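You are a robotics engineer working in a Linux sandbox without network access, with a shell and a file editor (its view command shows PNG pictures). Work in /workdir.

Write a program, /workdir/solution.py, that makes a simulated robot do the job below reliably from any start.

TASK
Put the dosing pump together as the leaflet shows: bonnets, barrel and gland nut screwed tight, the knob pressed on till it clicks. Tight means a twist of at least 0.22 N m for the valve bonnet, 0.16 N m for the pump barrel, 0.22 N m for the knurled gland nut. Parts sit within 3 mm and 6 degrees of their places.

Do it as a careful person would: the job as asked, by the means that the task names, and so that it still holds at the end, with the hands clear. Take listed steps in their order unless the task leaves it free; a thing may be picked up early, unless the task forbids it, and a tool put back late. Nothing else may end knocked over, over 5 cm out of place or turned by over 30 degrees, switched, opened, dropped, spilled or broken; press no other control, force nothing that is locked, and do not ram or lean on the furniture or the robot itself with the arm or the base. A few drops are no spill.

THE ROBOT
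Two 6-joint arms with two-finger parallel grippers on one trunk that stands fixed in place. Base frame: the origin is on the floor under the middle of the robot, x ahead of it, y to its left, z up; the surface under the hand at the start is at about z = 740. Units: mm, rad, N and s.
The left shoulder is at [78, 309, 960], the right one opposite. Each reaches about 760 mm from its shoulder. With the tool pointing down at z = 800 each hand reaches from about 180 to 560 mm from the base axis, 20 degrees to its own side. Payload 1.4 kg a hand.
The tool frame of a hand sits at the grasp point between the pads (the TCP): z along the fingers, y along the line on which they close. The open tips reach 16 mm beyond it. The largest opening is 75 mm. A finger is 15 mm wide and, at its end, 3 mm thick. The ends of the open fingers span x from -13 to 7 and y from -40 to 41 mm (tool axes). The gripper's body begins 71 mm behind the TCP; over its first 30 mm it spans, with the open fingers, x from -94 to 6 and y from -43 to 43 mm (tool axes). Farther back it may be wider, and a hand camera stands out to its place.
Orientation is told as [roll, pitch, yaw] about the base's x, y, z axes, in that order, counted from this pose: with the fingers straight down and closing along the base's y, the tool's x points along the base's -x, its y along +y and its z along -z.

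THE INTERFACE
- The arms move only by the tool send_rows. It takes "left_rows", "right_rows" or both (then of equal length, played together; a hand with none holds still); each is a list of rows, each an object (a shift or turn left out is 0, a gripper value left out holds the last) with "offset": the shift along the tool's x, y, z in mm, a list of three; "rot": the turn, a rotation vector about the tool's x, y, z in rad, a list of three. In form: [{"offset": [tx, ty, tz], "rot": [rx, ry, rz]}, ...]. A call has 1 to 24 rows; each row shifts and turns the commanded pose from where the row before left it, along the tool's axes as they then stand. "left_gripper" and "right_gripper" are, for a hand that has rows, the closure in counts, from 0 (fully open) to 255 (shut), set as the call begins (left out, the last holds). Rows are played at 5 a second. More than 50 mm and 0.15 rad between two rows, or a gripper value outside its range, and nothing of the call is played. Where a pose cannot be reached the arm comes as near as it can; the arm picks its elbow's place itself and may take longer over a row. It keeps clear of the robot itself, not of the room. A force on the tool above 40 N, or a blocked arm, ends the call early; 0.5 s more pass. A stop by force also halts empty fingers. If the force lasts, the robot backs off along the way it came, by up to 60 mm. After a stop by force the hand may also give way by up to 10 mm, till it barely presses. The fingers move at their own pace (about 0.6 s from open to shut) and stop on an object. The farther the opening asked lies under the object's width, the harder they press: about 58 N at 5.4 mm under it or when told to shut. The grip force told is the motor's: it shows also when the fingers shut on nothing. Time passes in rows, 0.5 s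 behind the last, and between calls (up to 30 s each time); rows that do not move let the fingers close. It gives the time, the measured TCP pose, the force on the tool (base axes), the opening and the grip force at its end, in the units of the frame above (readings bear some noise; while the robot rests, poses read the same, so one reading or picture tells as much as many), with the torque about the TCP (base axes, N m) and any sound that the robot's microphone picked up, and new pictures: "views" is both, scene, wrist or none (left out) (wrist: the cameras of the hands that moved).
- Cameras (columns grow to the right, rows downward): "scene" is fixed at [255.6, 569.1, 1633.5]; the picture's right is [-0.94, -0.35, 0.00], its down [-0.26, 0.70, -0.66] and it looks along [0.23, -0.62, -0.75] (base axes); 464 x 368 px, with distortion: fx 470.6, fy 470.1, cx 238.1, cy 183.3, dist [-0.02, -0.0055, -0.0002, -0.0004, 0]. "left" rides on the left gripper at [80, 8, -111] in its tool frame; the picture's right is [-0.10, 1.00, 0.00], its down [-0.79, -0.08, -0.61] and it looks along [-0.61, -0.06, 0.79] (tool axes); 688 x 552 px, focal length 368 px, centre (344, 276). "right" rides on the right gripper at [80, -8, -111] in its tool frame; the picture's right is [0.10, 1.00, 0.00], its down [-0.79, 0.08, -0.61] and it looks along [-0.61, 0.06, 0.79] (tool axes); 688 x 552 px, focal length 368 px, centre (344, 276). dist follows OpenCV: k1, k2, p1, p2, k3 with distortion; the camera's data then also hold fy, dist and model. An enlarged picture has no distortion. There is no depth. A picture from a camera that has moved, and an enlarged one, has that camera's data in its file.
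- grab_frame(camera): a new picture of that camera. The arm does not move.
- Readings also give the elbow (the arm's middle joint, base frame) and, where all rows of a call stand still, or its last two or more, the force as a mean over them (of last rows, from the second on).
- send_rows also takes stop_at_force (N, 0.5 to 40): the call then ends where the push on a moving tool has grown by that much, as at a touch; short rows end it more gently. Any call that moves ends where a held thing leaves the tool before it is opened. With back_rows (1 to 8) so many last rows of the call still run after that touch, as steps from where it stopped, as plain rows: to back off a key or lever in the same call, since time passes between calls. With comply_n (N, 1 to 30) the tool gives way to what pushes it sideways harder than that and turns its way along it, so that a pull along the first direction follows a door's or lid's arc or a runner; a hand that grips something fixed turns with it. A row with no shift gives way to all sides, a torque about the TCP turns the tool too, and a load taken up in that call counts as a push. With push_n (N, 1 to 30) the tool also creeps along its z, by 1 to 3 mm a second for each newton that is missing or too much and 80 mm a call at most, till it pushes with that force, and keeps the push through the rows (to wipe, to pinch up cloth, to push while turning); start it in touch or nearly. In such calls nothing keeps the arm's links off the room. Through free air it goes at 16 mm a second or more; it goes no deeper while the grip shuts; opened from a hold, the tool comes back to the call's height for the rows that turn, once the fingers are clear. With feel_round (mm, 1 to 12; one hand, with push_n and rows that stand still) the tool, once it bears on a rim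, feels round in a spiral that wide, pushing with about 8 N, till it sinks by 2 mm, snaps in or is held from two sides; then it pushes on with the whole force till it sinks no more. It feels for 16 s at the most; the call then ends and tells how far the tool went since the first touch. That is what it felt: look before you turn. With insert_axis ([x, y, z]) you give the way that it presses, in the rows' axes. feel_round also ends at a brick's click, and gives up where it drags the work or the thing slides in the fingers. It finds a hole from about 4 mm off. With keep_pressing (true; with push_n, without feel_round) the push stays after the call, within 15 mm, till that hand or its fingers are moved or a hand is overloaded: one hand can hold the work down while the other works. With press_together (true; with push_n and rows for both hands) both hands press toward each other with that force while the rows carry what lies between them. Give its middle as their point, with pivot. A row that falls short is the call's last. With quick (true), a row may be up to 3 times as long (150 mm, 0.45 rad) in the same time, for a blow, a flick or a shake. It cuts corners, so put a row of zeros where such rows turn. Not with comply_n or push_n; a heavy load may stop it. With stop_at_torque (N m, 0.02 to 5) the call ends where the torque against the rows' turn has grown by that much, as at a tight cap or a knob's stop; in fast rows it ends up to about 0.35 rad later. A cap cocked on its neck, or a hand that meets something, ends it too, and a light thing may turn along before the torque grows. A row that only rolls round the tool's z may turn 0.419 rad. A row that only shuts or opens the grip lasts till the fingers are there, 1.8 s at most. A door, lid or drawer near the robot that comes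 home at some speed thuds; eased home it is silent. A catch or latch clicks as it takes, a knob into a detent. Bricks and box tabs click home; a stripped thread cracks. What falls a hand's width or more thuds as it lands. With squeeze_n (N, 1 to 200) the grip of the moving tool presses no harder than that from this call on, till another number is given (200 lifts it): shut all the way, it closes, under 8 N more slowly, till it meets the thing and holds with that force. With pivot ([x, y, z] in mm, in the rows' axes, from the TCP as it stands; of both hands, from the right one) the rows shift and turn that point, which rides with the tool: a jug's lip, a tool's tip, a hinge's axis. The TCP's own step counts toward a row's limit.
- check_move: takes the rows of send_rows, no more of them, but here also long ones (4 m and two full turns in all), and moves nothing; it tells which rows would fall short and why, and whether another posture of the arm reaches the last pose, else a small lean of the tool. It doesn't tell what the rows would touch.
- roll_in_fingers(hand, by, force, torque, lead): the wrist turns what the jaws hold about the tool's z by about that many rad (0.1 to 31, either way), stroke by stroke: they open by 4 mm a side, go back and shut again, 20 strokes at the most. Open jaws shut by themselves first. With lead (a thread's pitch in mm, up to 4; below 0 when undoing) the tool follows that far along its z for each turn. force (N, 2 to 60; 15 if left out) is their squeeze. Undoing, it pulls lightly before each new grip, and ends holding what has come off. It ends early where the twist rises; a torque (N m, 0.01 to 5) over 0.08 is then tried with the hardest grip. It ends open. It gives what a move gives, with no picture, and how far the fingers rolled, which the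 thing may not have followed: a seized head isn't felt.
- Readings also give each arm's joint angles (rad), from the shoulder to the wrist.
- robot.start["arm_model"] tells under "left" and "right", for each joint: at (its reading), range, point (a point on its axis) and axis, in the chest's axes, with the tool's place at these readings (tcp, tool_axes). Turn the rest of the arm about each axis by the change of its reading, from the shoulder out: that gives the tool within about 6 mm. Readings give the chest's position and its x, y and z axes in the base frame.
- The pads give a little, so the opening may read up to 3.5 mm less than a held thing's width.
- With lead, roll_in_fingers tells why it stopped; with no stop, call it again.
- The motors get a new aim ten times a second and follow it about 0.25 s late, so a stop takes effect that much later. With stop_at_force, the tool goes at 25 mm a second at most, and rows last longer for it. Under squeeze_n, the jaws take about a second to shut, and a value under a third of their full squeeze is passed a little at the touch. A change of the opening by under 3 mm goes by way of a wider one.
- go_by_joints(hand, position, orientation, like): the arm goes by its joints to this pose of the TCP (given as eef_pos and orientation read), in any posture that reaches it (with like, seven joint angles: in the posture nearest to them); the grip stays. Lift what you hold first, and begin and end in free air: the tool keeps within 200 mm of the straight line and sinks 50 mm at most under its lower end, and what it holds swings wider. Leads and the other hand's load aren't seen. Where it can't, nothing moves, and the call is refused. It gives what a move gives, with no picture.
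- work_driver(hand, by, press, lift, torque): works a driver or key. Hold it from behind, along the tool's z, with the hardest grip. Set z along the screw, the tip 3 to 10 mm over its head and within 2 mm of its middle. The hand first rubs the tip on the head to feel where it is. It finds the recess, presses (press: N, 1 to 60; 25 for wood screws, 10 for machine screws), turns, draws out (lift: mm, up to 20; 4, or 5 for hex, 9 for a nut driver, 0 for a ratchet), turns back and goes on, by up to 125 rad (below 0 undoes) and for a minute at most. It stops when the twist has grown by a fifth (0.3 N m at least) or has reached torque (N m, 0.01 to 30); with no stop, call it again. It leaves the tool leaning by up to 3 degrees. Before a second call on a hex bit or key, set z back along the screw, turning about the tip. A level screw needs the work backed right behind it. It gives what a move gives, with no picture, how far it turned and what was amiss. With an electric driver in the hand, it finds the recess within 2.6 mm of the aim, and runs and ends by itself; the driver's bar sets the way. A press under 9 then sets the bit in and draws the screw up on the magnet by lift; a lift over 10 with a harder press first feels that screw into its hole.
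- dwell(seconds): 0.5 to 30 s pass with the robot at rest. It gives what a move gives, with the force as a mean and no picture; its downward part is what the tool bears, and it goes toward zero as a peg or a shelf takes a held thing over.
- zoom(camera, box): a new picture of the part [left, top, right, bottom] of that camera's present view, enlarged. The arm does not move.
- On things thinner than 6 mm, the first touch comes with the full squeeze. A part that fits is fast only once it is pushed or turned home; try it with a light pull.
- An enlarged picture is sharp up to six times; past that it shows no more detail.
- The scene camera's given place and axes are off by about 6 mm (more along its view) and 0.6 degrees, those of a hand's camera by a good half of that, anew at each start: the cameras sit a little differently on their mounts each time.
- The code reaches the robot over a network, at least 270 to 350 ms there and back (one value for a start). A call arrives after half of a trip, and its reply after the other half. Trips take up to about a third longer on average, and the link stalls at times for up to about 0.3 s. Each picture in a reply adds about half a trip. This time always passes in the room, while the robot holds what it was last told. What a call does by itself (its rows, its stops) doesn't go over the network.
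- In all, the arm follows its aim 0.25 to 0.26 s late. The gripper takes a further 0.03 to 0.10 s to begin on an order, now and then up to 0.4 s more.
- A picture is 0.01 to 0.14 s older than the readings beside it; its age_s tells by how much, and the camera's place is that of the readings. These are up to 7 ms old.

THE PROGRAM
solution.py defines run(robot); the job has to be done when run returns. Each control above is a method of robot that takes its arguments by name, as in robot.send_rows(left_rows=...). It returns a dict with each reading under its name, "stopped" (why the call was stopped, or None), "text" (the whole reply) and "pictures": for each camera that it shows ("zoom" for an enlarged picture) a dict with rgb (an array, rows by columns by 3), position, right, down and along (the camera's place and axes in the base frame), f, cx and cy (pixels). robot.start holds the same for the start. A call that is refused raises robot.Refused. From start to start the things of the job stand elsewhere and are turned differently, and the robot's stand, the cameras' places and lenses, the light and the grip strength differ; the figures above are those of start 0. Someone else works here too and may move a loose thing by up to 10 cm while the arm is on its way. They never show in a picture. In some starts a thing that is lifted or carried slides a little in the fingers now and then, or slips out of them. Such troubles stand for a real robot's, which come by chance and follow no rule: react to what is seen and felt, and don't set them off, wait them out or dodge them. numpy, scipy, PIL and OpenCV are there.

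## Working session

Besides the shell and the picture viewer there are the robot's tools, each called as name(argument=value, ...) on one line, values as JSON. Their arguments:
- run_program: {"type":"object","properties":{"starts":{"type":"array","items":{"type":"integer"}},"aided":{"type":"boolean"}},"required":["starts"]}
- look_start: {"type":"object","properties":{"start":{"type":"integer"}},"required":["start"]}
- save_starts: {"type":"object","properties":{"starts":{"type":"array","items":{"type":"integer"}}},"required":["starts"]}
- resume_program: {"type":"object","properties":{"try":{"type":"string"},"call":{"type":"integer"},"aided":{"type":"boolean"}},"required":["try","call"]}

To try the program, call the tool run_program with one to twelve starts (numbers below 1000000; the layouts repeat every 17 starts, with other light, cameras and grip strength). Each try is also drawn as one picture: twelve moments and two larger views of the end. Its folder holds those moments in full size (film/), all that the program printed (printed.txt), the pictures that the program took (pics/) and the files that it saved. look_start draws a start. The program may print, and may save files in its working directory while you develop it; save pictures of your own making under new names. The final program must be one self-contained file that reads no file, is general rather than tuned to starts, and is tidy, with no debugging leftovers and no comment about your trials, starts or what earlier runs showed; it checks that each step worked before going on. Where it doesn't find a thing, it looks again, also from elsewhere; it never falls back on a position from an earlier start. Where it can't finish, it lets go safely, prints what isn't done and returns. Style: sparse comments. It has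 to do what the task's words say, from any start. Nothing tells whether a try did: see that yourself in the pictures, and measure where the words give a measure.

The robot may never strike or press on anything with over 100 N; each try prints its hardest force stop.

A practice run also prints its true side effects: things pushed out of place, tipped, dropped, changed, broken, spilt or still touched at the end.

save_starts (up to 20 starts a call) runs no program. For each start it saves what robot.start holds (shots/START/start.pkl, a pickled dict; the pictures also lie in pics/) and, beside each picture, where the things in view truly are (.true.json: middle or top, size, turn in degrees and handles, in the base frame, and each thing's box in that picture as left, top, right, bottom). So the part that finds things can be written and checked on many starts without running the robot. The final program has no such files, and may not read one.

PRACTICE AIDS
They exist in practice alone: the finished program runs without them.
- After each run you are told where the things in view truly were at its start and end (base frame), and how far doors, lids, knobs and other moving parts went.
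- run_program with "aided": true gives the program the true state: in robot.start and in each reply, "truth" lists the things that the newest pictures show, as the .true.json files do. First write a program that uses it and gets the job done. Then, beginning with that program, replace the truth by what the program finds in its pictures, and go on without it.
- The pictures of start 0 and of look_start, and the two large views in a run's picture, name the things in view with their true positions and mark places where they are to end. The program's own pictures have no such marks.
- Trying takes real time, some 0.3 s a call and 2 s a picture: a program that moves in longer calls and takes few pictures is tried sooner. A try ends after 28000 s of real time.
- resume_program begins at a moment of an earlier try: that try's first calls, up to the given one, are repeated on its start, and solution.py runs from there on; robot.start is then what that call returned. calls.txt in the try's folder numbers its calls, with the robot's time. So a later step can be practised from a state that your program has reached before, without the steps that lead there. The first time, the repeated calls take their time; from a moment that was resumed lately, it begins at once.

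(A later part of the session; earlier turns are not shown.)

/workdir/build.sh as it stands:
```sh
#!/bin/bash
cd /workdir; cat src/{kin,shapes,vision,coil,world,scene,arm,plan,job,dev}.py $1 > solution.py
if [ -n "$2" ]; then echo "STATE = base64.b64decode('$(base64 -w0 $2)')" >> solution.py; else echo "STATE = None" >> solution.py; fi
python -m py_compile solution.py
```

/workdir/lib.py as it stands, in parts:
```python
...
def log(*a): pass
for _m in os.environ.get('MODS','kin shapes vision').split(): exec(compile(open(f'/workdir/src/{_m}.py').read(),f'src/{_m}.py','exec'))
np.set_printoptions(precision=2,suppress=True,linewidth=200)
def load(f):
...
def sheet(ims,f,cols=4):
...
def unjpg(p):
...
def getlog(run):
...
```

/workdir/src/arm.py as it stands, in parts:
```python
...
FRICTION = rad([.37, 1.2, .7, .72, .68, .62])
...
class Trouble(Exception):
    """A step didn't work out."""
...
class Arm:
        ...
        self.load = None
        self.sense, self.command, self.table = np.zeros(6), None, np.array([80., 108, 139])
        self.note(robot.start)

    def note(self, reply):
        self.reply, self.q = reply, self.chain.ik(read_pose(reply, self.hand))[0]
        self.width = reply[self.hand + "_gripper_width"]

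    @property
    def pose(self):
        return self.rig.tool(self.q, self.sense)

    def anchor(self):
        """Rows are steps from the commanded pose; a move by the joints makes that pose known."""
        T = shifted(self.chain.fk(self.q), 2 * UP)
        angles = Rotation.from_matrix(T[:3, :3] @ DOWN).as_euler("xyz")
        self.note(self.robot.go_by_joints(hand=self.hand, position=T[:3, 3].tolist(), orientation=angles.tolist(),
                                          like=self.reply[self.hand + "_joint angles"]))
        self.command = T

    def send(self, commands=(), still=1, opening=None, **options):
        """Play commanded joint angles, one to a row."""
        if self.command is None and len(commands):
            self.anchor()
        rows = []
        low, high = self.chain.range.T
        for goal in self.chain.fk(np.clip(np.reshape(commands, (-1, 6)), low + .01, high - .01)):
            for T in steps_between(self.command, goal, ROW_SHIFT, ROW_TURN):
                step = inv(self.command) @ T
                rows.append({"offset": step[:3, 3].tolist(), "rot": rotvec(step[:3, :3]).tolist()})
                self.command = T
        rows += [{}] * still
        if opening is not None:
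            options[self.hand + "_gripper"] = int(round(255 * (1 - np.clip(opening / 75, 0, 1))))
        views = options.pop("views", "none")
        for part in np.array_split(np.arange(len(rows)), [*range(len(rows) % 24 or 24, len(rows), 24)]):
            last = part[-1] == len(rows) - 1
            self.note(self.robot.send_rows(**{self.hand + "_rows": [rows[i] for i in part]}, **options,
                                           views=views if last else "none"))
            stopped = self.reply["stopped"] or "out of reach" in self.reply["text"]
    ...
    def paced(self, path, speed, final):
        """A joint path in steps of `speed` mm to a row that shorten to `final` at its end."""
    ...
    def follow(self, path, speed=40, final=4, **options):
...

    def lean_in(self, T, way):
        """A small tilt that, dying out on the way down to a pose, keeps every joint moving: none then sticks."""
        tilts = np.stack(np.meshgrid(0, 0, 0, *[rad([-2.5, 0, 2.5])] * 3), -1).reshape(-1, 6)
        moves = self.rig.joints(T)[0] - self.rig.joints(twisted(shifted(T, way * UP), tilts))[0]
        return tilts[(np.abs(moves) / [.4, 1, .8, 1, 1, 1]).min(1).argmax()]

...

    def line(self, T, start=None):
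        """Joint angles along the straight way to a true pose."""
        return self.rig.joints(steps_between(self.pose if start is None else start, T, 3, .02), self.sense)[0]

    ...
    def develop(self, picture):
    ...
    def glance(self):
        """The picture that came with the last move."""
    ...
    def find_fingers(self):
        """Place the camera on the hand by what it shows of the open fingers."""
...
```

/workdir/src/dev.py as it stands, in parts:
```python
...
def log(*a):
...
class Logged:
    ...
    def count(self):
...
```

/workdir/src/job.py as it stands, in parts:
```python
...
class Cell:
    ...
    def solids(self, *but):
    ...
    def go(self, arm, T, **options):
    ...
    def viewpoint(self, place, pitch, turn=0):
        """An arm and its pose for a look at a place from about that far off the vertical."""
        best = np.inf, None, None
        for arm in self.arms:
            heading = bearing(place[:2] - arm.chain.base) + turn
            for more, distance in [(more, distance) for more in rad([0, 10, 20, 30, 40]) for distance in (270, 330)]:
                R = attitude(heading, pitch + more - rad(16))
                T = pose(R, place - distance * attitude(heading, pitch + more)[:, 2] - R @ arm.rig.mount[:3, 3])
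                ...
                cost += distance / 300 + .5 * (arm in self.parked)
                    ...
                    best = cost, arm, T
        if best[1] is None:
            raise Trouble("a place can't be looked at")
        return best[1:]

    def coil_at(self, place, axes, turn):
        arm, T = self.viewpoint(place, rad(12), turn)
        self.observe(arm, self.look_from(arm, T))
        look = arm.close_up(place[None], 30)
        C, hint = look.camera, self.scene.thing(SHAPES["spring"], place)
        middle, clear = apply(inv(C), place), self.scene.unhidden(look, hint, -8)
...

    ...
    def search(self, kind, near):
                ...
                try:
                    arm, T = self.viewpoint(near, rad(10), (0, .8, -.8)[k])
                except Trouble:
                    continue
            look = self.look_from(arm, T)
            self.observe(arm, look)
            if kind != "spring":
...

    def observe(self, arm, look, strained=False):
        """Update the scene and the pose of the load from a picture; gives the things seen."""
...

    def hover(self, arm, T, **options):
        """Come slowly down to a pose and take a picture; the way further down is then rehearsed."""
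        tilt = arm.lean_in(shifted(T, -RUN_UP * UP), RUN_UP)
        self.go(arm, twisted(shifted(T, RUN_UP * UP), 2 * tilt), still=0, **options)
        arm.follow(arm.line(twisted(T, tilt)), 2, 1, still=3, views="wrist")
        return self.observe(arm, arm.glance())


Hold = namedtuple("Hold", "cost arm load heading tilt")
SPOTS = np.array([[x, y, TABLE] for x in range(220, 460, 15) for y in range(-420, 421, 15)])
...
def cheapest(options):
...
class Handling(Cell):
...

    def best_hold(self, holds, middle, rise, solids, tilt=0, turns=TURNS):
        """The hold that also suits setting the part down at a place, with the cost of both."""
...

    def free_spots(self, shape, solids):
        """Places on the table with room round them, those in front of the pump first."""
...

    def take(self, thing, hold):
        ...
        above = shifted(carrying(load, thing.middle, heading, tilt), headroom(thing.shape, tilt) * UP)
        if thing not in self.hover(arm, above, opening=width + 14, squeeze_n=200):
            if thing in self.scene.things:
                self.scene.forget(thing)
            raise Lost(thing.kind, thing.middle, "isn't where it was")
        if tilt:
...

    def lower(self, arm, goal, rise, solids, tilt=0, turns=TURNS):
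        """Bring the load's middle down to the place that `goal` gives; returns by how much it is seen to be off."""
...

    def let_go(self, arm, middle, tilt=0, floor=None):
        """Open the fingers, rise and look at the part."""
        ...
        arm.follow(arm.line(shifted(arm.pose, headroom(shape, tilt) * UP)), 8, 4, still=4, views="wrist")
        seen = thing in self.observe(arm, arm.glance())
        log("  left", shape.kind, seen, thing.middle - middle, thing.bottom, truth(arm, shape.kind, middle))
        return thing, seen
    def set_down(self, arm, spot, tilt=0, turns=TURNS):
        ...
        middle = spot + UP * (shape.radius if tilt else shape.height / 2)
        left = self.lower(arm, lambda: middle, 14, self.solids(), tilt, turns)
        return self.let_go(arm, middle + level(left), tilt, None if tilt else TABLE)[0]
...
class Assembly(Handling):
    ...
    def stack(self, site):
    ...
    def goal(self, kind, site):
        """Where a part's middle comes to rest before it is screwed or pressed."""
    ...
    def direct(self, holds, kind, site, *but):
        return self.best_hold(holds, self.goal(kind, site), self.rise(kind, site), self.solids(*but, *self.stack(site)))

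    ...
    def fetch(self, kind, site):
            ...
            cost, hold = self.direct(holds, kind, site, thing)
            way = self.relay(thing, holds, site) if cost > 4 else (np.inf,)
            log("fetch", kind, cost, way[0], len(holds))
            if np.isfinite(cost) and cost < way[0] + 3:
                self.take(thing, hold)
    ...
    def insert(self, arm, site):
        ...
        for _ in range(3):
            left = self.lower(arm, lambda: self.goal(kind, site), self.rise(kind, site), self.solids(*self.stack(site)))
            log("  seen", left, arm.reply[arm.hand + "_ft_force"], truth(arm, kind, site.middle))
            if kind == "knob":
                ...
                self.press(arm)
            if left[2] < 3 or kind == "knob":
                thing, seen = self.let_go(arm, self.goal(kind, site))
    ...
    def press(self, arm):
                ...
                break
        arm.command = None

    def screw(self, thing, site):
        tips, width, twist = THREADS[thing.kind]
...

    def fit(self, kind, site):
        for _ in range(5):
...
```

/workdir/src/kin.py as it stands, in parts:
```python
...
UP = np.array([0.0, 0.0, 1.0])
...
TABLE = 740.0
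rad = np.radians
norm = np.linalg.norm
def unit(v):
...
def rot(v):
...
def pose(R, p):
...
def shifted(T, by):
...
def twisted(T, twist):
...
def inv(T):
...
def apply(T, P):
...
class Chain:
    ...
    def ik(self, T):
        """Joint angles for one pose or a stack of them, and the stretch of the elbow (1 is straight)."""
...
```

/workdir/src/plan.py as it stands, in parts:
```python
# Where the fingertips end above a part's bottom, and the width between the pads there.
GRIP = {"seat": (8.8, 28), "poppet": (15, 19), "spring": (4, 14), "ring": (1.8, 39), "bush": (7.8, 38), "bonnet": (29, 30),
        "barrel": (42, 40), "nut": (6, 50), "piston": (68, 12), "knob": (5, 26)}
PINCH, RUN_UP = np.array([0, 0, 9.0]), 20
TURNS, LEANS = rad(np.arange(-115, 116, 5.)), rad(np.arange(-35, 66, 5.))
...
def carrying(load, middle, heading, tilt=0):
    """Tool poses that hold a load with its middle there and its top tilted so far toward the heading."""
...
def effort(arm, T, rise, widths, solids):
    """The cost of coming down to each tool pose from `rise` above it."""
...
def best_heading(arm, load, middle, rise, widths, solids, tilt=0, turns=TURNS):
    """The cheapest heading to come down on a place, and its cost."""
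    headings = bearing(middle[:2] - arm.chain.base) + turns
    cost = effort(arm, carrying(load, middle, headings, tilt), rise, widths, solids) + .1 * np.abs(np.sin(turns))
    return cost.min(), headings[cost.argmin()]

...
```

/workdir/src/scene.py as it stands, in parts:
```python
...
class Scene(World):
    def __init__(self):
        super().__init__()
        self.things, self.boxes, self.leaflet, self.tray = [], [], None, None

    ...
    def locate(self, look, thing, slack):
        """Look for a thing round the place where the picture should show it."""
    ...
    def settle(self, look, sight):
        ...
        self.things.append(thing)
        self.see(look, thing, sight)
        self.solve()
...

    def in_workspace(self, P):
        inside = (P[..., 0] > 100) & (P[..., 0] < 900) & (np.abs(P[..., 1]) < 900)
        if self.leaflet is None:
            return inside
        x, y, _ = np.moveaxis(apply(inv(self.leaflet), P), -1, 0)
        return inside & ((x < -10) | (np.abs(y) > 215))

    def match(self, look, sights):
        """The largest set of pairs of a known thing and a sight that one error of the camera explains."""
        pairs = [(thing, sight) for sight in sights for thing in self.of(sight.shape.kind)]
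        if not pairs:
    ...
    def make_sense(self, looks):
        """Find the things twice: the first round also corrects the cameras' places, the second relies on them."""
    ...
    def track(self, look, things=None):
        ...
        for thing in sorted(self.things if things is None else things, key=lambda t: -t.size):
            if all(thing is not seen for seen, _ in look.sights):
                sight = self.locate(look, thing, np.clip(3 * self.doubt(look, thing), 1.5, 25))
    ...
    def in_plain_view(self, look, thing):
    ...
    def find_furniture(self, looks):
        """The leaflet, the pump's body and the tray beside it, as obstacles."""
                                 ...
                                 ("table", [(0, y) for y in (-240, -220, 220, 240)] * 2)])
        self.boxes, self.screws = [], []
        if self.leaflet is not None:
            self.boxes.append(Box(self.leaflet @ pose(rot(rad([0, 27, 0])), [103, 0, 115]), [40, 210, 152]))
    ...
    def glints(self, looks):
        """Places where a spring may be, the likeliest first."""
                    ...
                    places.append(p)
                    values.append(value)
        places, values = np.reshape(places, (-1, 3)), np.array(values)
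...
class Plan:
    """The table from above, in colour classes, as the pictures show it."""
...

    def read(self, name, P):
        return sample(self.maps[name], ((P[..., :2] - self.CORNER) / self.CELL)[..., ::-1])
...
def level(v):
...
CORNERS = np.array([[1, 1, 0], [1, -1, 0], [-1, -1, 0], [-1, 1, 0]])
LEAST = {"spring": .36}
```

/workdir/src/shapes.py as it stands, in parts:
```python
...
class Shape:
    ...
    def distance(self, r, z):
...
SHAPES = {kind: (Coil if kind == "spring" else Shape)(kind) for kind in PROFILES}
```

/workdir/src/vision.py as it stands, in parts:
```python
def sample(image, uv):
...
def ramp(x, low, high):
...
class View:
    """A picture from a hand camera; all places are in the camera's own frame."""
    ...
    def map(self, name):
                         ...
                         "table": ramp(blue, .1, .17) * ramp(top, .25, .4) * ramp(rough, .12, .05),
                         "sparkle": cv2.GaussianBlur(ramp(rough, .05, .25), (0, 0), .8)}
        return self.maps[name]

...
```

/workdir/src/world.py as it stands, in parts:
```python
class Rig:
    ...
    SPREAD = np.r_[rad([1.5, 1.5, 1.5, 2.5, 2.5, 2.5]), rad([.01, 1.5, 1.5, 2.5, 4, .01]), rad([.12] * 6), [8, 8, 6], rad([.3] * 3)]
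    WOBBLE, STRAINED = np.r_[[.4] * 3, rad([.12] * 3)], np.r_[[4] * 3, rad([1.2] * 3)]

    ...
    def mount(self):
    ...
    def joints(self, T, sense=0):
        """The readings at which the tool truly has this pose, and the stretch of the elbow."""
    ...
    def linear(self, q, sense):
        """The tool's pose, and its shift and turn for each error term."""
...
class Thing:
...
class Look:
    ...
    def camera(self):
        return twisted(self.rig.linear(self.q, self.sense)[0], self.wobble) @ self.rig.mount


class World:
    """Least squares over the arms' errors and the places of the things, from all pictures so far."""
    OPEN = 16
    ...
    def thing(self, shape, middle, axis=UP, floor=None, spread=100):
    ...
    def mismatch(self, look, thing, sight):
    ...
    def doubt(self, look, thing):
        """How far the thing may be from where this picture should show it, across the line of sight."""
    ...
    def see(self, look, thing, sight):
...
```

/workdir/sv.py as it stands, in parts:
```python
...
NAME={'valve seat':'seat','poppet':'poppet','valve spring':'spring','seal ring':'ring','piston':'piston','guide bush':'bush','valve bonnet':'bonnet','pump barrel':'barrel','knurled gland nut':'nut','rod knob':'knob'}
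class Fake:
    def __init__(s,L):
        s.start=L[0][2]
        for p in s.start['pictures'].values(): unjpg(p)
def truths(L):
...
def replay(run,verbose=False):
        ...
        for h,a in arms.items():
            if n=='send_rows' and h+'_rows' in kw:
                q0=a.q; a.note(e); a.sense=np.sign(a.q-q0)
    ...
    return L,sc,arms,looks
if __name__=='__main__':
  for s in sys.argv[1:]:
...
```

```bash
cd /workdir; python - <<'E'
import re
def sub(f,a,b):
    s=open(f).read(); assert s.count(a)==1,(f,a,s.count(a)); open(f,'w').write(s.replace(a,b))
def between(f,a,b,new):
    s=open(f).read(); i=s.index(a); j=s.index(b,i); open(f,'w').write(s[:i]+new+s[j:])
open('ed.py','w').write('''def sub(f,a,b):
    f='/workdir/src/%s.py'%f; s=open(f).read(); assert s.count(a)==1,(f,a,s.count(a)); open(f,'w').write(s.replace(a,b))
def between(f,a,b,new):
    f='/workdir/src/%s.py'%f; s=open(f).read(); assert s.count(a)==1,(f,a,s.count(a)); i=s.index(a); j=s.index(b,i+1) if b else len(s); open(f,'w').write(s[:i]+new+s[j:])
''')
from ed import *
between('arm','    def lean_in','    def line','''    @property
    def lag(self):
        return self.sense * FRICTION if self.command is None else self.chain.ik(self.command)[0] - self.q

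    @property
    def foot(self):
        return PINCH if self.load is None else self.load.middle - self.load.axis * self.load.shape.height / 2

    def tipped(self, T, tilt):
        R, foot = rot(tilt), apply(T, self.foot)
        return pose(R @ T[:3, :3], foot + R @ (T[:3, 3] - foot))

    def lean_in(self, T):
        """A small tilt that, dying out on the way down from a pose, keeps every joint moving: none then sticks."""
        tilts = np.stack(np.meshgrid(*[rad([-2.5, 0, 2.5])] * 3), -1).reshape(-1, 3)
        moves = self.rig.joints(shifted(T, -RUN_UP * UP))[0] - self.rig.joints(self.tipped(T, tilts))[0]
        return tilts[(np.abs(moves) / [.4, 1, .8, 1, 1, 1]).min(1).argmax()]

    def carry_on(self, goals, speed, lag=None, **options):
        """Go on through true poses with the lag that the joints have now, or had on such a way before."""
        path = np.vstack([self.line(goal, start) for start, goal in zip([self.pose] + goals, goals)])
        self.send(self.paced(path, speed, 1) + (self.lag if lag is None else lag), **options)

''')
between('job','    def hover','\n\nHold =','''    def hover(self, arm, T, **options):
        """Come slowly down to a pose and take a picture; the way further down is then rehearsed."""
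        arm.tilt = arm.lean_in(T)
        self.go(arm, arm.tipped(shifted(T, RUN_UP * UP), 2 * arm.tilt), still=0, **options)
        arm.follow(arm.line(arm.tipped(T, arm.tilt)), 2, 1, still=3, views="wrist")
        look = arm.glance()
        self.observe(arm, look)
        return look
''')
sub('job','''        if thing not in self.hover(arm, above, opening=width + 14, squeeze_n=200):
            if thing in self.scene.things:
''','''        look = self.hover(arm, above, opening=width + 14, squeeze_n=200)
        if thing not in self.scene.things or not look.shows(thing) and self.scene.in_plain_view(look, thing):
            if thing in self.scene.things:
''')
sub('world','''        return twisted(self.rig.linear(self.q, self.sense)[0], self.wobble) @ self.rig.mount
''','''        return twisted(self.rig.linear(self.q, self.sense)[0], self.wobble) @ self.rig.mount

    def shows(self, thing):
        return any(thing is seen for seen, _ in self.sights)
''')
sub('world','np.r_[[4] * 3, rad([1.2] * 3)]','np.r_[[1.5] * 3, rad([.4] * 3)]')
between('job','    def lower','    def let_go','''    def lower(self, arm, goal, rise, solids, within, tilt=0, turns=TURNS):
        """Bring the load's middle down to the place that `goal` gives; returns by how much it is off."""
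        cost, heading = best_heading(arm, arm.load, goal(), rise, [round(arm.width) + 9], solids, tilt, turns)
        if np.isinf(cost):
            raise Trouble(f"the {arm.load.shape.kind}'s place can't be reached")

        def at(height):
            T = carrying(arm.load, goal() + height * UP, heading, tilt)
            return arm.tipped(T, arm.tilt * max(0, 1 + (height - rise) / min(rise, RUN_UP)))

        def aside():
            return norm(level(apply(arm.pose, arm.foot) - apply(at(0), arm.foot)))

        self.hover(arm, carrying(arm.load, goal() + rise * UP, heading, tilt))
        log("  hover", apply(arm.pose, arm.foot) - apply(at(rise), arm.foot), np.degrees([heading, np.arccos(-arm.load.axis[2])]))
        for attempt in range(4):
            lag = arm.lag
            if attempt or aside() > 2 * within:
                arm.follow(arm.line(at(rise + 12)), 8, 4, still=0)
            arm.carry_on([at(rise - 4), at(rise - 9)], 1.7, lag, still=3)
            log("  gate", apply(arm.pose, arm.foot) - apply(at(rise - 9), arm.foot), np.degrees(arm.lag - lag))
            if aside() < within * (1 + attempt / 4):
                break
        arm.carry_on([at(max(rise - RUN_UP, 0)), at(-1.5)], 1.7 + rise / 60, still=3)
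        left = apply(arm.pose, arm.load.middle) - goal()
        log("  reading", left)
        return self.load_place(arm) - goal() if 1.5 < left[2] < 5 else left

    def load_place(self, arm):
        look = arm.look()
        self.observe(arm, look, True)
        return apply(look.camera @ inv(arm.rig.mount), arm.load.middle)

''')
sub('job','14, self.solids(), tilt, turns)','14, self.solids(), 4, tilt, turns)')
sub('job','self.solids(*self.stack(site)))\n            log("  seen"','self.solids(*self.stack(site)), 1.2)\n            log("  seen"')
sub('job','if left[2] < 3 or','if left[2] < 3.5 + .7 * (kind != "ring") or')
between('scene','            if all(thing is not seen for seen, _ in look.sights):','                    self.see(look, thing, sight)','''            sight = None if look.shows(thing) else self.locate(look, thing, np.clip(3 * self.doubt(look, thing), 1.5, 25))
            if sight is not None:
                off = norm(np.cross(unit(sight.middle), apply(inv(look.camera), thing.middle)))
                log("      track", thing.kind, sight.score, round(self.mismatch(look, thing, sight)), sight.middle - apply(inv(look.camera), thing.middle))
                if sight.score > LEAST.get(thing.kind, .5) + .16 * ramp(off, 2, 7) and self.mismatch(look, thing, sight) < 60:
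''')
sub('scene','LEAST = {"spring": .36}','LEAST = {"spring": .36, "bonnet": .43, "boss": .47}')
sub('plan','"seat": (8.8, 28)','"seat": (10, 28)')
sub('plan','"bush": (7.8, 38)','"bush": (8.5, 38)')
sub('plan','''    cost = effort(arm, carrying(load, middle, headings, tilt), rise, widths, solids) + .1 * np.abs(np.sin(turns))
''','''    T = carrying(load, middle, headings, tilt)
    cost = effort(arm, T, rise, widths, solids) + .1 * np.abs(np.sin(turns))
    sight = middle + np.linspace(.1, .8, 20)[:, None] * (apply(T, arm.rig.mount[:3, 3]) + rise * UP - middle)[:, None]
    cost += 1.2 * np.any([solid.distance(sight).min(1) < 2 for solid in solids if isinstance(solid, Thing) and norm(solid.middle - middle) < 200], 0)
''')
between('job','    def best_hold','    def free_spots','''    def best_hold(self, holds, middle, rise, solids, care=1, tilt=0, turns=TURNS):
        """The hold that also suits setting the part down at a place, with the cost of both."""
        best = np.inf, None
        for hold in sorted(holds, key=lambda hold: hold.cost):
            cost = hold.cost + care * ramp(abs(np.arctan2(hold.load.axis[0], -hold.load.axis[2]) - 0 * tilt), rad(30), rad(60)) ** 2
            if cost < best[0]:
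                width = GRIP[hold.load.shape.kind][1] + 9
                best = cheapest([best, (cost + best_heading(hold.arm, hold.load, middle, rise, [width], solids, tilt, turns)[0], hold)])
        return best

''')
sub('job','self.solids(*but, *self.stack(site)))','self.solids(*but, *self.stack(site)), 8)')
sub('job','if cost > 4 else','if cost > 3 else')
sub('job','cost < way[0] + 3','cost < way[0] + 2')
sub('job','''        seen = thing in self.observe(arm, arm.glance())
        log("  screwed"''','''        arm.command = None
        seen = thing in self.observe(arm, arm.glance())
        log("  screwed"''')
sub('job','''        arm, T = self.viewpoint(place, rad(12), turn)
''','''        arm, T = self.viewpoint(place, rad(12), turn)
        if arm is None:
            return None, None
''')
sub('job','''        if best[1] is None:
            raise Trouble("a place can't be looked at")
''','')
sub('job','''                try:
                    arm, T = self.viewpoint(near, rad(10), (0, .8, -.8)[k])
                except Trouble:
                    continue
''','''                arm, T = self.viewpoint(near, rad(10), (0, .8, -.8)[k])
            if arm is None:
                continue
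''')
sub('job',"hold.load.axis[2]) - 0 * tilt)","hold.load.axis[2]))")
E
cat > sv2.py <<'E'
from sv import *
def replay(run):
    L=getlog(run); rb=Fake(L); sc=Scene(); arms={h:Arm(rb,sc,h) for h in('left','right')}; looks=[]
    for i,(n,kw,e) in enumerate(L):
        for h,a in arms.items():
            if n=='send_rows' and h+'_rows' in kw and len(looks)<12:
                q0=a.q; a.note(e); a.sense=np.sign(a.q-q0)
                if h in e['pictures']:
                    if a.rig.finger_mount is a.rig.told_mount:
                        rb.zoom=lambda **k:{'pictures':{'zoom':unjpg(L[i+1][2]['pictures']['zoom'])}}
                        a.find_fingers()
                    looks.append(a.develop(unjpg(e['pictures'][h])))
    sc.make_sense(looks)
    return L,sc,arms,looks
def springs(L,sc):
    T={}
    for n,kw,e in L[:20]:
        for t in e.get('truth') or []:
            if t['name'] in NAME: T[tuple(t['centre'])]=NAME[t['name']]
    D=[min([th.middle-np.array(c) for c,k in T.items() if k==th.kind] or [th.middle],key=norm) for th in sc.things if th.floor==TABLE]
    return np.array([c for c,k in T.items() if k=='spring'])+np.median(D,0)
if __name__=='__main__':
  for run in sys.argv[1:]:
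    L,sc,arms,looks=replay(run); sp=springs(L,sc); G=sc.glints(looks)
    print(run,len(sc.things),''.join('*' if norm(sp-p,axis=1).min()<16 else '.' for p in G),sp.round().tolist(),[g[:2].round().tolist() for g in G[:6]],flush=True)
    pickle.dump(([(lk.camera,np.uint8(lk.view.rgb),lk.view.f,lk.view.centre,lk.view.free,lk.view.table) for lk in looks],sp,[(t.kind,t.middle) for t in sc.things],[(b.T,b.half) for b in sc.boxes],sc.leaflet,sc.screws,G),open('data/%s.pkl'%run,'wb'))
E
mkdir -p data; export OMP_NUM_THREADS=1
(python sv2.py 018_start4 018_start0 018_start2 010_start1 010_start3 010_start7 > /tmp/a1 2>&1 &  python sv2.py 018_start7 018_start11 018_start12 010_start8 010_start9 010_start16 > /tmp/a2 2>&1; wait); cat /tmp/a1 /tmp/a2 | sed 's/\.0//g'
```

```text
018_start4 15 ............ [[423, 589, 748], [397, 550, 748]] [[747, 590], [259, 517], [256, -372], [501, -552], [356, -804], [474, -870]]
018_start0 15 **.......... [[319, 58, 748], [583, 96, 748]] [[316, 61], [576, 90], [874, 302], [507, -795], [549, 162], [579, 605]]
018_start2 15 *.*......... [[443, 353, 748], [411, 158, 748]] [[410, 157], [602, 203], [442, 352], [509, -557], [687, 640], [557, -756]]
010_start1 14 **.......... [[439, 244, 751], [370, 382, 748]] [[439, 246], [371, 383], [847, 239], [503, -760], [679, 643], [622, -554]]
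010_start3 15 ..*...*..... [[290, 101, 748], [306, 71, 747]] [[589, 491], [569, 485], [290, 99], [623, -852], [785, -644], [410, -482]]
010_start7 15 .*.*........ [[305, 172, 748], [436, 96, 756]] [[847, 251], [436, 97], [419, -824], [306, 172], [349, -885], [716, 694]]
018_start7 15 .**......... [[305, 171, 748], [436, 95, 756]] [[850, 241], [304, 170], [437, 94], [497, -703], [253, 141], [244, -479]]
018_start11 15 **.......... [[342, 311, 748], [560, 470, 748]] [[556, 467], [342, 311], [307, -849], [309, -831], [389, 360], [757, 490]]
018_start12 15 **.......... [[420, 112, 748], [357, 141, 748]] [[415, 108], [351, 142], [518, -803], [564, 606], [584, 611], [579, -597]]
010_start8 4 ............ [[586, 39, 747], [324, -6, 748]] [[753, -741], [716, -738], [760, -725], [318, -744], [635, -745], [562, -738]]
010_start9 15 **.......... [[536, 147, 766], [433, 137, 748]] [[541, 149], [430, 133], [513, -843], [871, 213], [867, 271], [733, -647]]
010_start16 14 ............ [[518, 56, 756], [466, 510, 748]] [[757, 229], [432, 271], [614, -529], [753, 263], [431, 483], [469, -759]]
```

```bash
cd /workdir; export OMP_NUM_THREADS=1; python sv.py 8 16 2>&1 | cut -c1-330; cat > sp1.py <<'E'
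import os; os.environ['MODS']='kin shapes vision'
from lib import *
ims=[]
for run in sys.argv[1:]:
    looks,sp,*_=pickle.load(open('data/%s.pkl'%run,'rb'))
    for s in sp:
        row=[]
        for C,rgb,f,c,free,table in looks:
            P=apply(inv(C),s); uv=P[:2]/P[2]*f+c
            if P[2]>0 and 5<uv[0]<683 and 5<uv[1]<547 and free[int(uv[1]),int(uv[0])]:
                row.append((norm(P),cv2.putText(cv2.resize(cv2.getRectSubPix(rgb,(50,50),tuple(uv)),(150,150),interpolation=cv2.INTER_CUBIC),'%d'%norm(P),(2,12),0,.4,(255,255,0))))
        row=[r[1] for r in sorted(row,key=lambda r:r[0])][:3]; ims+=row+[np.zeros((150,150,3),np.uint8)]*(3-len(row))
sheet(ims,'v/a.png',6)
E
python sp1.py 018_start4 018_start7 010_start3 018_start2
```

```text
start 8 8s 4
bush 1 n1 0.39; knob 1 n1 0.38; nut 6 n1 0.32; bonnet 6 n1 0.19 [np.float64(0.0), np.float64(-0.0), np.float64(0.0)]
Traceback (most recent call last):
  File "/workdir/sv.py", line 34, in <module>
    print(''.join('*' if norm(sp-p,axis=1).min()<16 else '.' for p in sc.glints(looks)), sc.leaflet is not None,(inv(sc.pump)@sc.tray)[:2,3])
                                                                                                                 ~~~^^^^^^^^^
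  File "src/kin.py", line 50, in inv
    return pose(T[:3, :3].T, -T[:3, :3].T @ T[:3, 3])
                ~^^^^^^^^
TypeError: 'NoneType' object is not subscriptable
```

View /workdir/v/a.png

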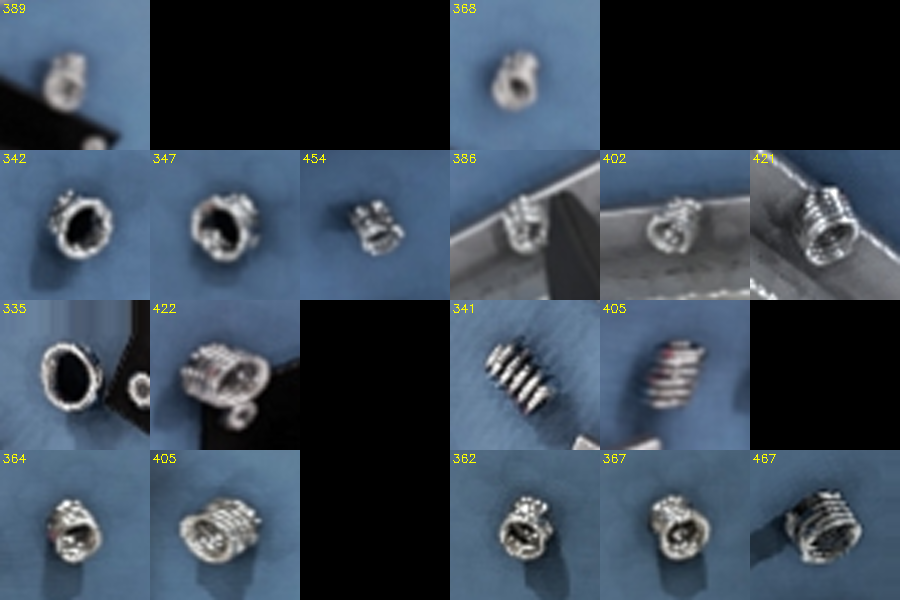

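```bash
cd /workdir; export OMP_NUM_THREADS=1; cat > t9.py <<'E'
from sv2 import *
ff=Scene.find_furniture
def f(self,looks):
    ff(self,looks); print(len(self.things),None if self.leaflet is None else (self.leaflet[:2,3],np.degrees(bearing(self.leaflet[:2,0]))))
    p=Plan(looks); im=np.uint8(np.clip(np.stack([p.maps[k] for k in('white','black','table')],-1),0,1)*255)[::-1,::-1]
    ims.append(cv2.resize(im,(640,340),interpolation=cv2.INTER_AREA))
bearing=lambda v:np.arctan2(v[1],v[0])
Scene.find_furniture=f; ims=[]
for r in sys.argv[1:]: replay(r)
sheet(ims[::3],'v/a.png',2)
E
python t9.py 010_start8 018_start4
```

```text
8 (array([ 691.25, -269.06]), np.float64(8.594366926962355))
6 (array([ 708.36, -245.  ]), np.float64(6.893398472667723))
4 (array([ 709.77, -247.19]), np.float64(6.62482450620015))
24 (array([677.42, 349.69]), np.float64(1.4323944878270594))
22 (array([682.34, 337.5 ]), np.float64(1.4323944878270594))
15 (array([681.88, 336.25]), np.float64(1.4323944878270594))
```

View /workdir/v/a.png

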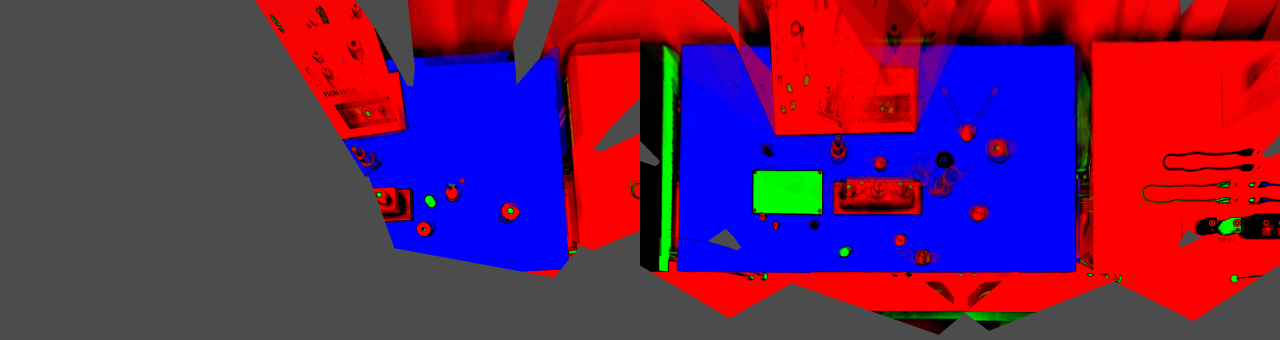

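```bash
cd /workdir; export OMP_NUM_THREADS=1; rm data/010_start8.pkl; python - <<'E'
from ed import *
between('scene','    def in_workspace','    def match','''    def in_workspace(self, P):
        inside = (P[..., 0] > 100) & (P[..., 0] < 900) & (np.abs(P[..., 1]) < 900)
        if self.mat is not None and P.size:
            inside &= sample(self.mat, Plan.cell(P)) > 0
        if self.leaflet is None:
            return inside
        x, y, _ = np.moveaxis(apply(inv(self.leaflet), P), -1, 0)
        return inside & ((x < -10) | (np.abs(y) > 215))

''')
sub('scene','self.things, self.boxes, self.leaflet, self.tray = [], [], None, None','self.things, self.boxes, self.screws = [], [], []\n        self.mat = self.leaflet = self.tray = None')
sub('scene','''        self.boxes, self.screws = [], []
''','''        self.mat, self.boxes, self.screws = plan.mat(), [], []
''')
between('scene','    def read(self','    def fit(self','''    @classmethod
    def cell(cls, P):
        return ((P[..., :2] - cls.CORNER) / cls.CELL)[..., ::-1]

    def read(self, name, P):
        return sample(self.maps[name], self.cell(P))

    def mat(self):
        """Where the mat lies that the parts stand on."""
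        points = cv2.findNonZero(cv2.erode(np.uint8(self.maps["table"] > .7), np.ones((21, 21))))
        if points is not None:
            return cv2.dilate(cv2.fillConvexPoly(np.zeros_like(self.maps["table"], np.uint8), cv2.convexHull(points), 1), np.ones((51, 51)))

''')
sub('vision','''"sparkle": cv2.GaussianBlur(ramp(rough, .05, .25), (0, 0), .8)}''','''"sparkle": cv2.GaussianBlur(ramp(rough, .05, .25), (0, 0), .8)}
            self.maps["sparkle"] = np.maximum(self.maps["sparkle"], .8 * ramp(blue, .17, .08) * ramp(top, .3, .5))''')
E
cat > sp2.py <<'E'
import os; os.environ['MODS']='kin shapes vision coil world scene'
from lib import *
from types import SimpleNamespace as NS
for f in sorted(glob.glob('data/01*.pkl')):
    if f.endswith('start16.pkl'): continue
    looks,sp,things,boxes,leaf,screws,_=pickle.load(open(f,'rb'))
    sc=Scene(); looks=[NS(camera=C,view=View(*v)) for C,*v in looks]
    sc.things=[Thing(sc,SHAPES[k],m,UP,None,1) for k,m in things]; sc.find_furniture(looks)
    G=sc.glints(looks)
    print(f[5:-4],''.join('*' if norm(sp-p,axis=1).min()<16 else '.' for p in G),[g[:2].round().astype(int).tolist() for g in G[:5]],flush=True)
E
python sp2.py
```

```text
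010_start1 **.......... [[440, 247], [371, 384], [254, -45], [507, -560], [563, -558]]
010_start3 *.*......... [[290, 96], [816, 51], [305, 68], [616, 463], [524, -76]]
010_start7 ..*........* [[254, -82], [255, 11], [306, 172], [835, 691], [549, 248]]
010_start9 **.......... [[541, 150], [429, 132], [551, 554], [813, 560], [565, -648]]
018_start0 **.......... [[576, 92], [317, 61], [571, 608], [580, -598], [552, 162]]
018_start11 ***......... [[558, 464], [342, 311], [553, 468], [389, 360], [843, 30]]
018_start12 **.......... [[415, 108], [352, 141], [566, 606], [573, -600], [257, -118]]
018_start2 **.......... [[410, 158], [441, 354], [602, 203], [607, -555], [301, -364]]
018_start4 .....**..... [[261, 48], [847, 121], [310, 844], [259, 540], [261, -151]]
018_start7 *....*...... [[304, 169], [255, -117], [254, -102], [648, -367], [544, 470]]
```

```bash
cd /workdir; export OMP_NUM_THREADS=1; python - <<'E'
from ed import *
sub('scene','''        """Where the mat lies that the parts stand on."""''','''        """How far each place is from the mat that the parts stand on."""''')
sub('scene','''            return cv2.dilate(cv2.fillConvexPoly(np.zeros_like(self.maps["table"], np.uint8), cv2.convexHull(points), 1), np.ones((51, 51)))
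''','''            off = cv2.fillConvexPoly(np.ones_like(self.maps["table"], np.uint8), cv2.convexHull(points), 0)
            return cv2.distanceTransform(off, cv2.DIST_L2, 3) * self.CELL
''')
sub('scene','inside &= sample(self.mat, Plan.cell(P)) > 0','inside &= sample(self.mat, Plan.cell(P)) < margin')
sub('scene','def in_workspace(self, P):','def in_workspace(self, P, margin=40):')
sub('scene','values.append(value)','values.append(value * (1 if self.in_workspace(p, 3) and p[0] < 750 else .4))')
E
python sp2.py; python - <<'E'
import json,glob
for s in range(17):
    T={}
    for f in glob.glob(f'/workdir/shots/{s}/pics/*.true.json')+glob.glob(f'/workdir/shots/{s}/*.true.json'):
        d=json.load(open(f)); d=d if isinstance(d,list) else d.get('things',d)
        for t in d:
            if 'spring' in t['name']: T[tuple(t['centre'])]=t.get('tilt')
    print(s,T,end='; ')
E
```

```text
010_start1 **.......... [[440, 247], [371, 384], [436, 205], [693, 126], [475, 375]]
010_start3 *.*......... [[290, 96], [617, 464], [305, 68], [524, -76], [590, 438]]
010_start7 *...*....... [[306, 172], [549, 248], [436, 251], [645, -341], [436, 99]]
010_start9 **.......... [[541, 150], [429, 132], [524, 83], [524, 54], [439, 110]]
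018_start0 **.......... [[576, 92], [317, 61], [552, 162], [711, 188], [360, -284]]
018_start11 ***......... [[558, 464], [342, 311], [553, 468], [389, 360], [509, 354]]
018_start12 **.......... [[415, 108], [352, 141], [687, 88], [548, 159], [539, 380]]
018_start2 **.......... [[410, 158], [441, 354], [602, 203], [489, 128], [488, -69]]
018_start4 **.......... [[423, 586], [397, 548], [558, 398], [548, 415], [534, 454]]
018_start7 *..*........ [[304, 169], [648, -367], [544, 470], [435, 96], [536, 446]]
0 {(321.0, 52.0, 748.0): 0, (585.0, 90.0, 748.0): 0}; 1 {(445.0, 248.0, 751.0): 0, (376.0, 386.0, 748.0): 0}; 2 {(443.0, 357.0, 748.0): 0, (411.0, 162.0, 748.0): 0}; 3 {(293.0, 105.0, 748.0): 0, (309.0, 75.0, 747.0): 90}; 4 {(424.0, 592.0, 748.0): 0, (398.0, 553.0, 748.0): 0}; 5 {(501.0, 495.0, 748.0): 0, (619.0, 216.0, 748.0): 0}; 6 {(301.0, 52.0, 748.0): 0, (192.0, 320.0, 748.0): 0}; 7 {(311.0, 177.0, 748.0): 0, (442.0, 101.0, 756.0): 0}; 8 {(592.0, 32.0, 747.0): 90, (330.0, -13.0, 748.0): 0}; 9 {(535.0, 148.0, 766.0): 0, (432.0, 138.0, 748.0): 103}; 10 {(587.0, -7.0, 748.0): 0, (477.0, 339.0, 748.0): 0}; 11 {(342.0, 308.0, 748.0): 0, (560.0, 467.0, 748.0): 0}; 12 {(423.0, 108.0, 748.0): 0, (360.0, 137.0, 748.0): 0}; 13 {(364.0, 199.0, 748.0): 0}; 14 {(245.0, 342.0, 748.0): 0, (351.0, 400.0, 748.0): 0}; 15 {(494.0, -43.0, 748.0): 0, (476.0, -128.0, 748.0): 0}; 16 {(525.0, 45.0, 756.0): 0, (473.0, 499.0, 748.0): 0}; 
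```

```bash
cd /workdir
./build.sh ex12.py
```

```text
(no output)
```

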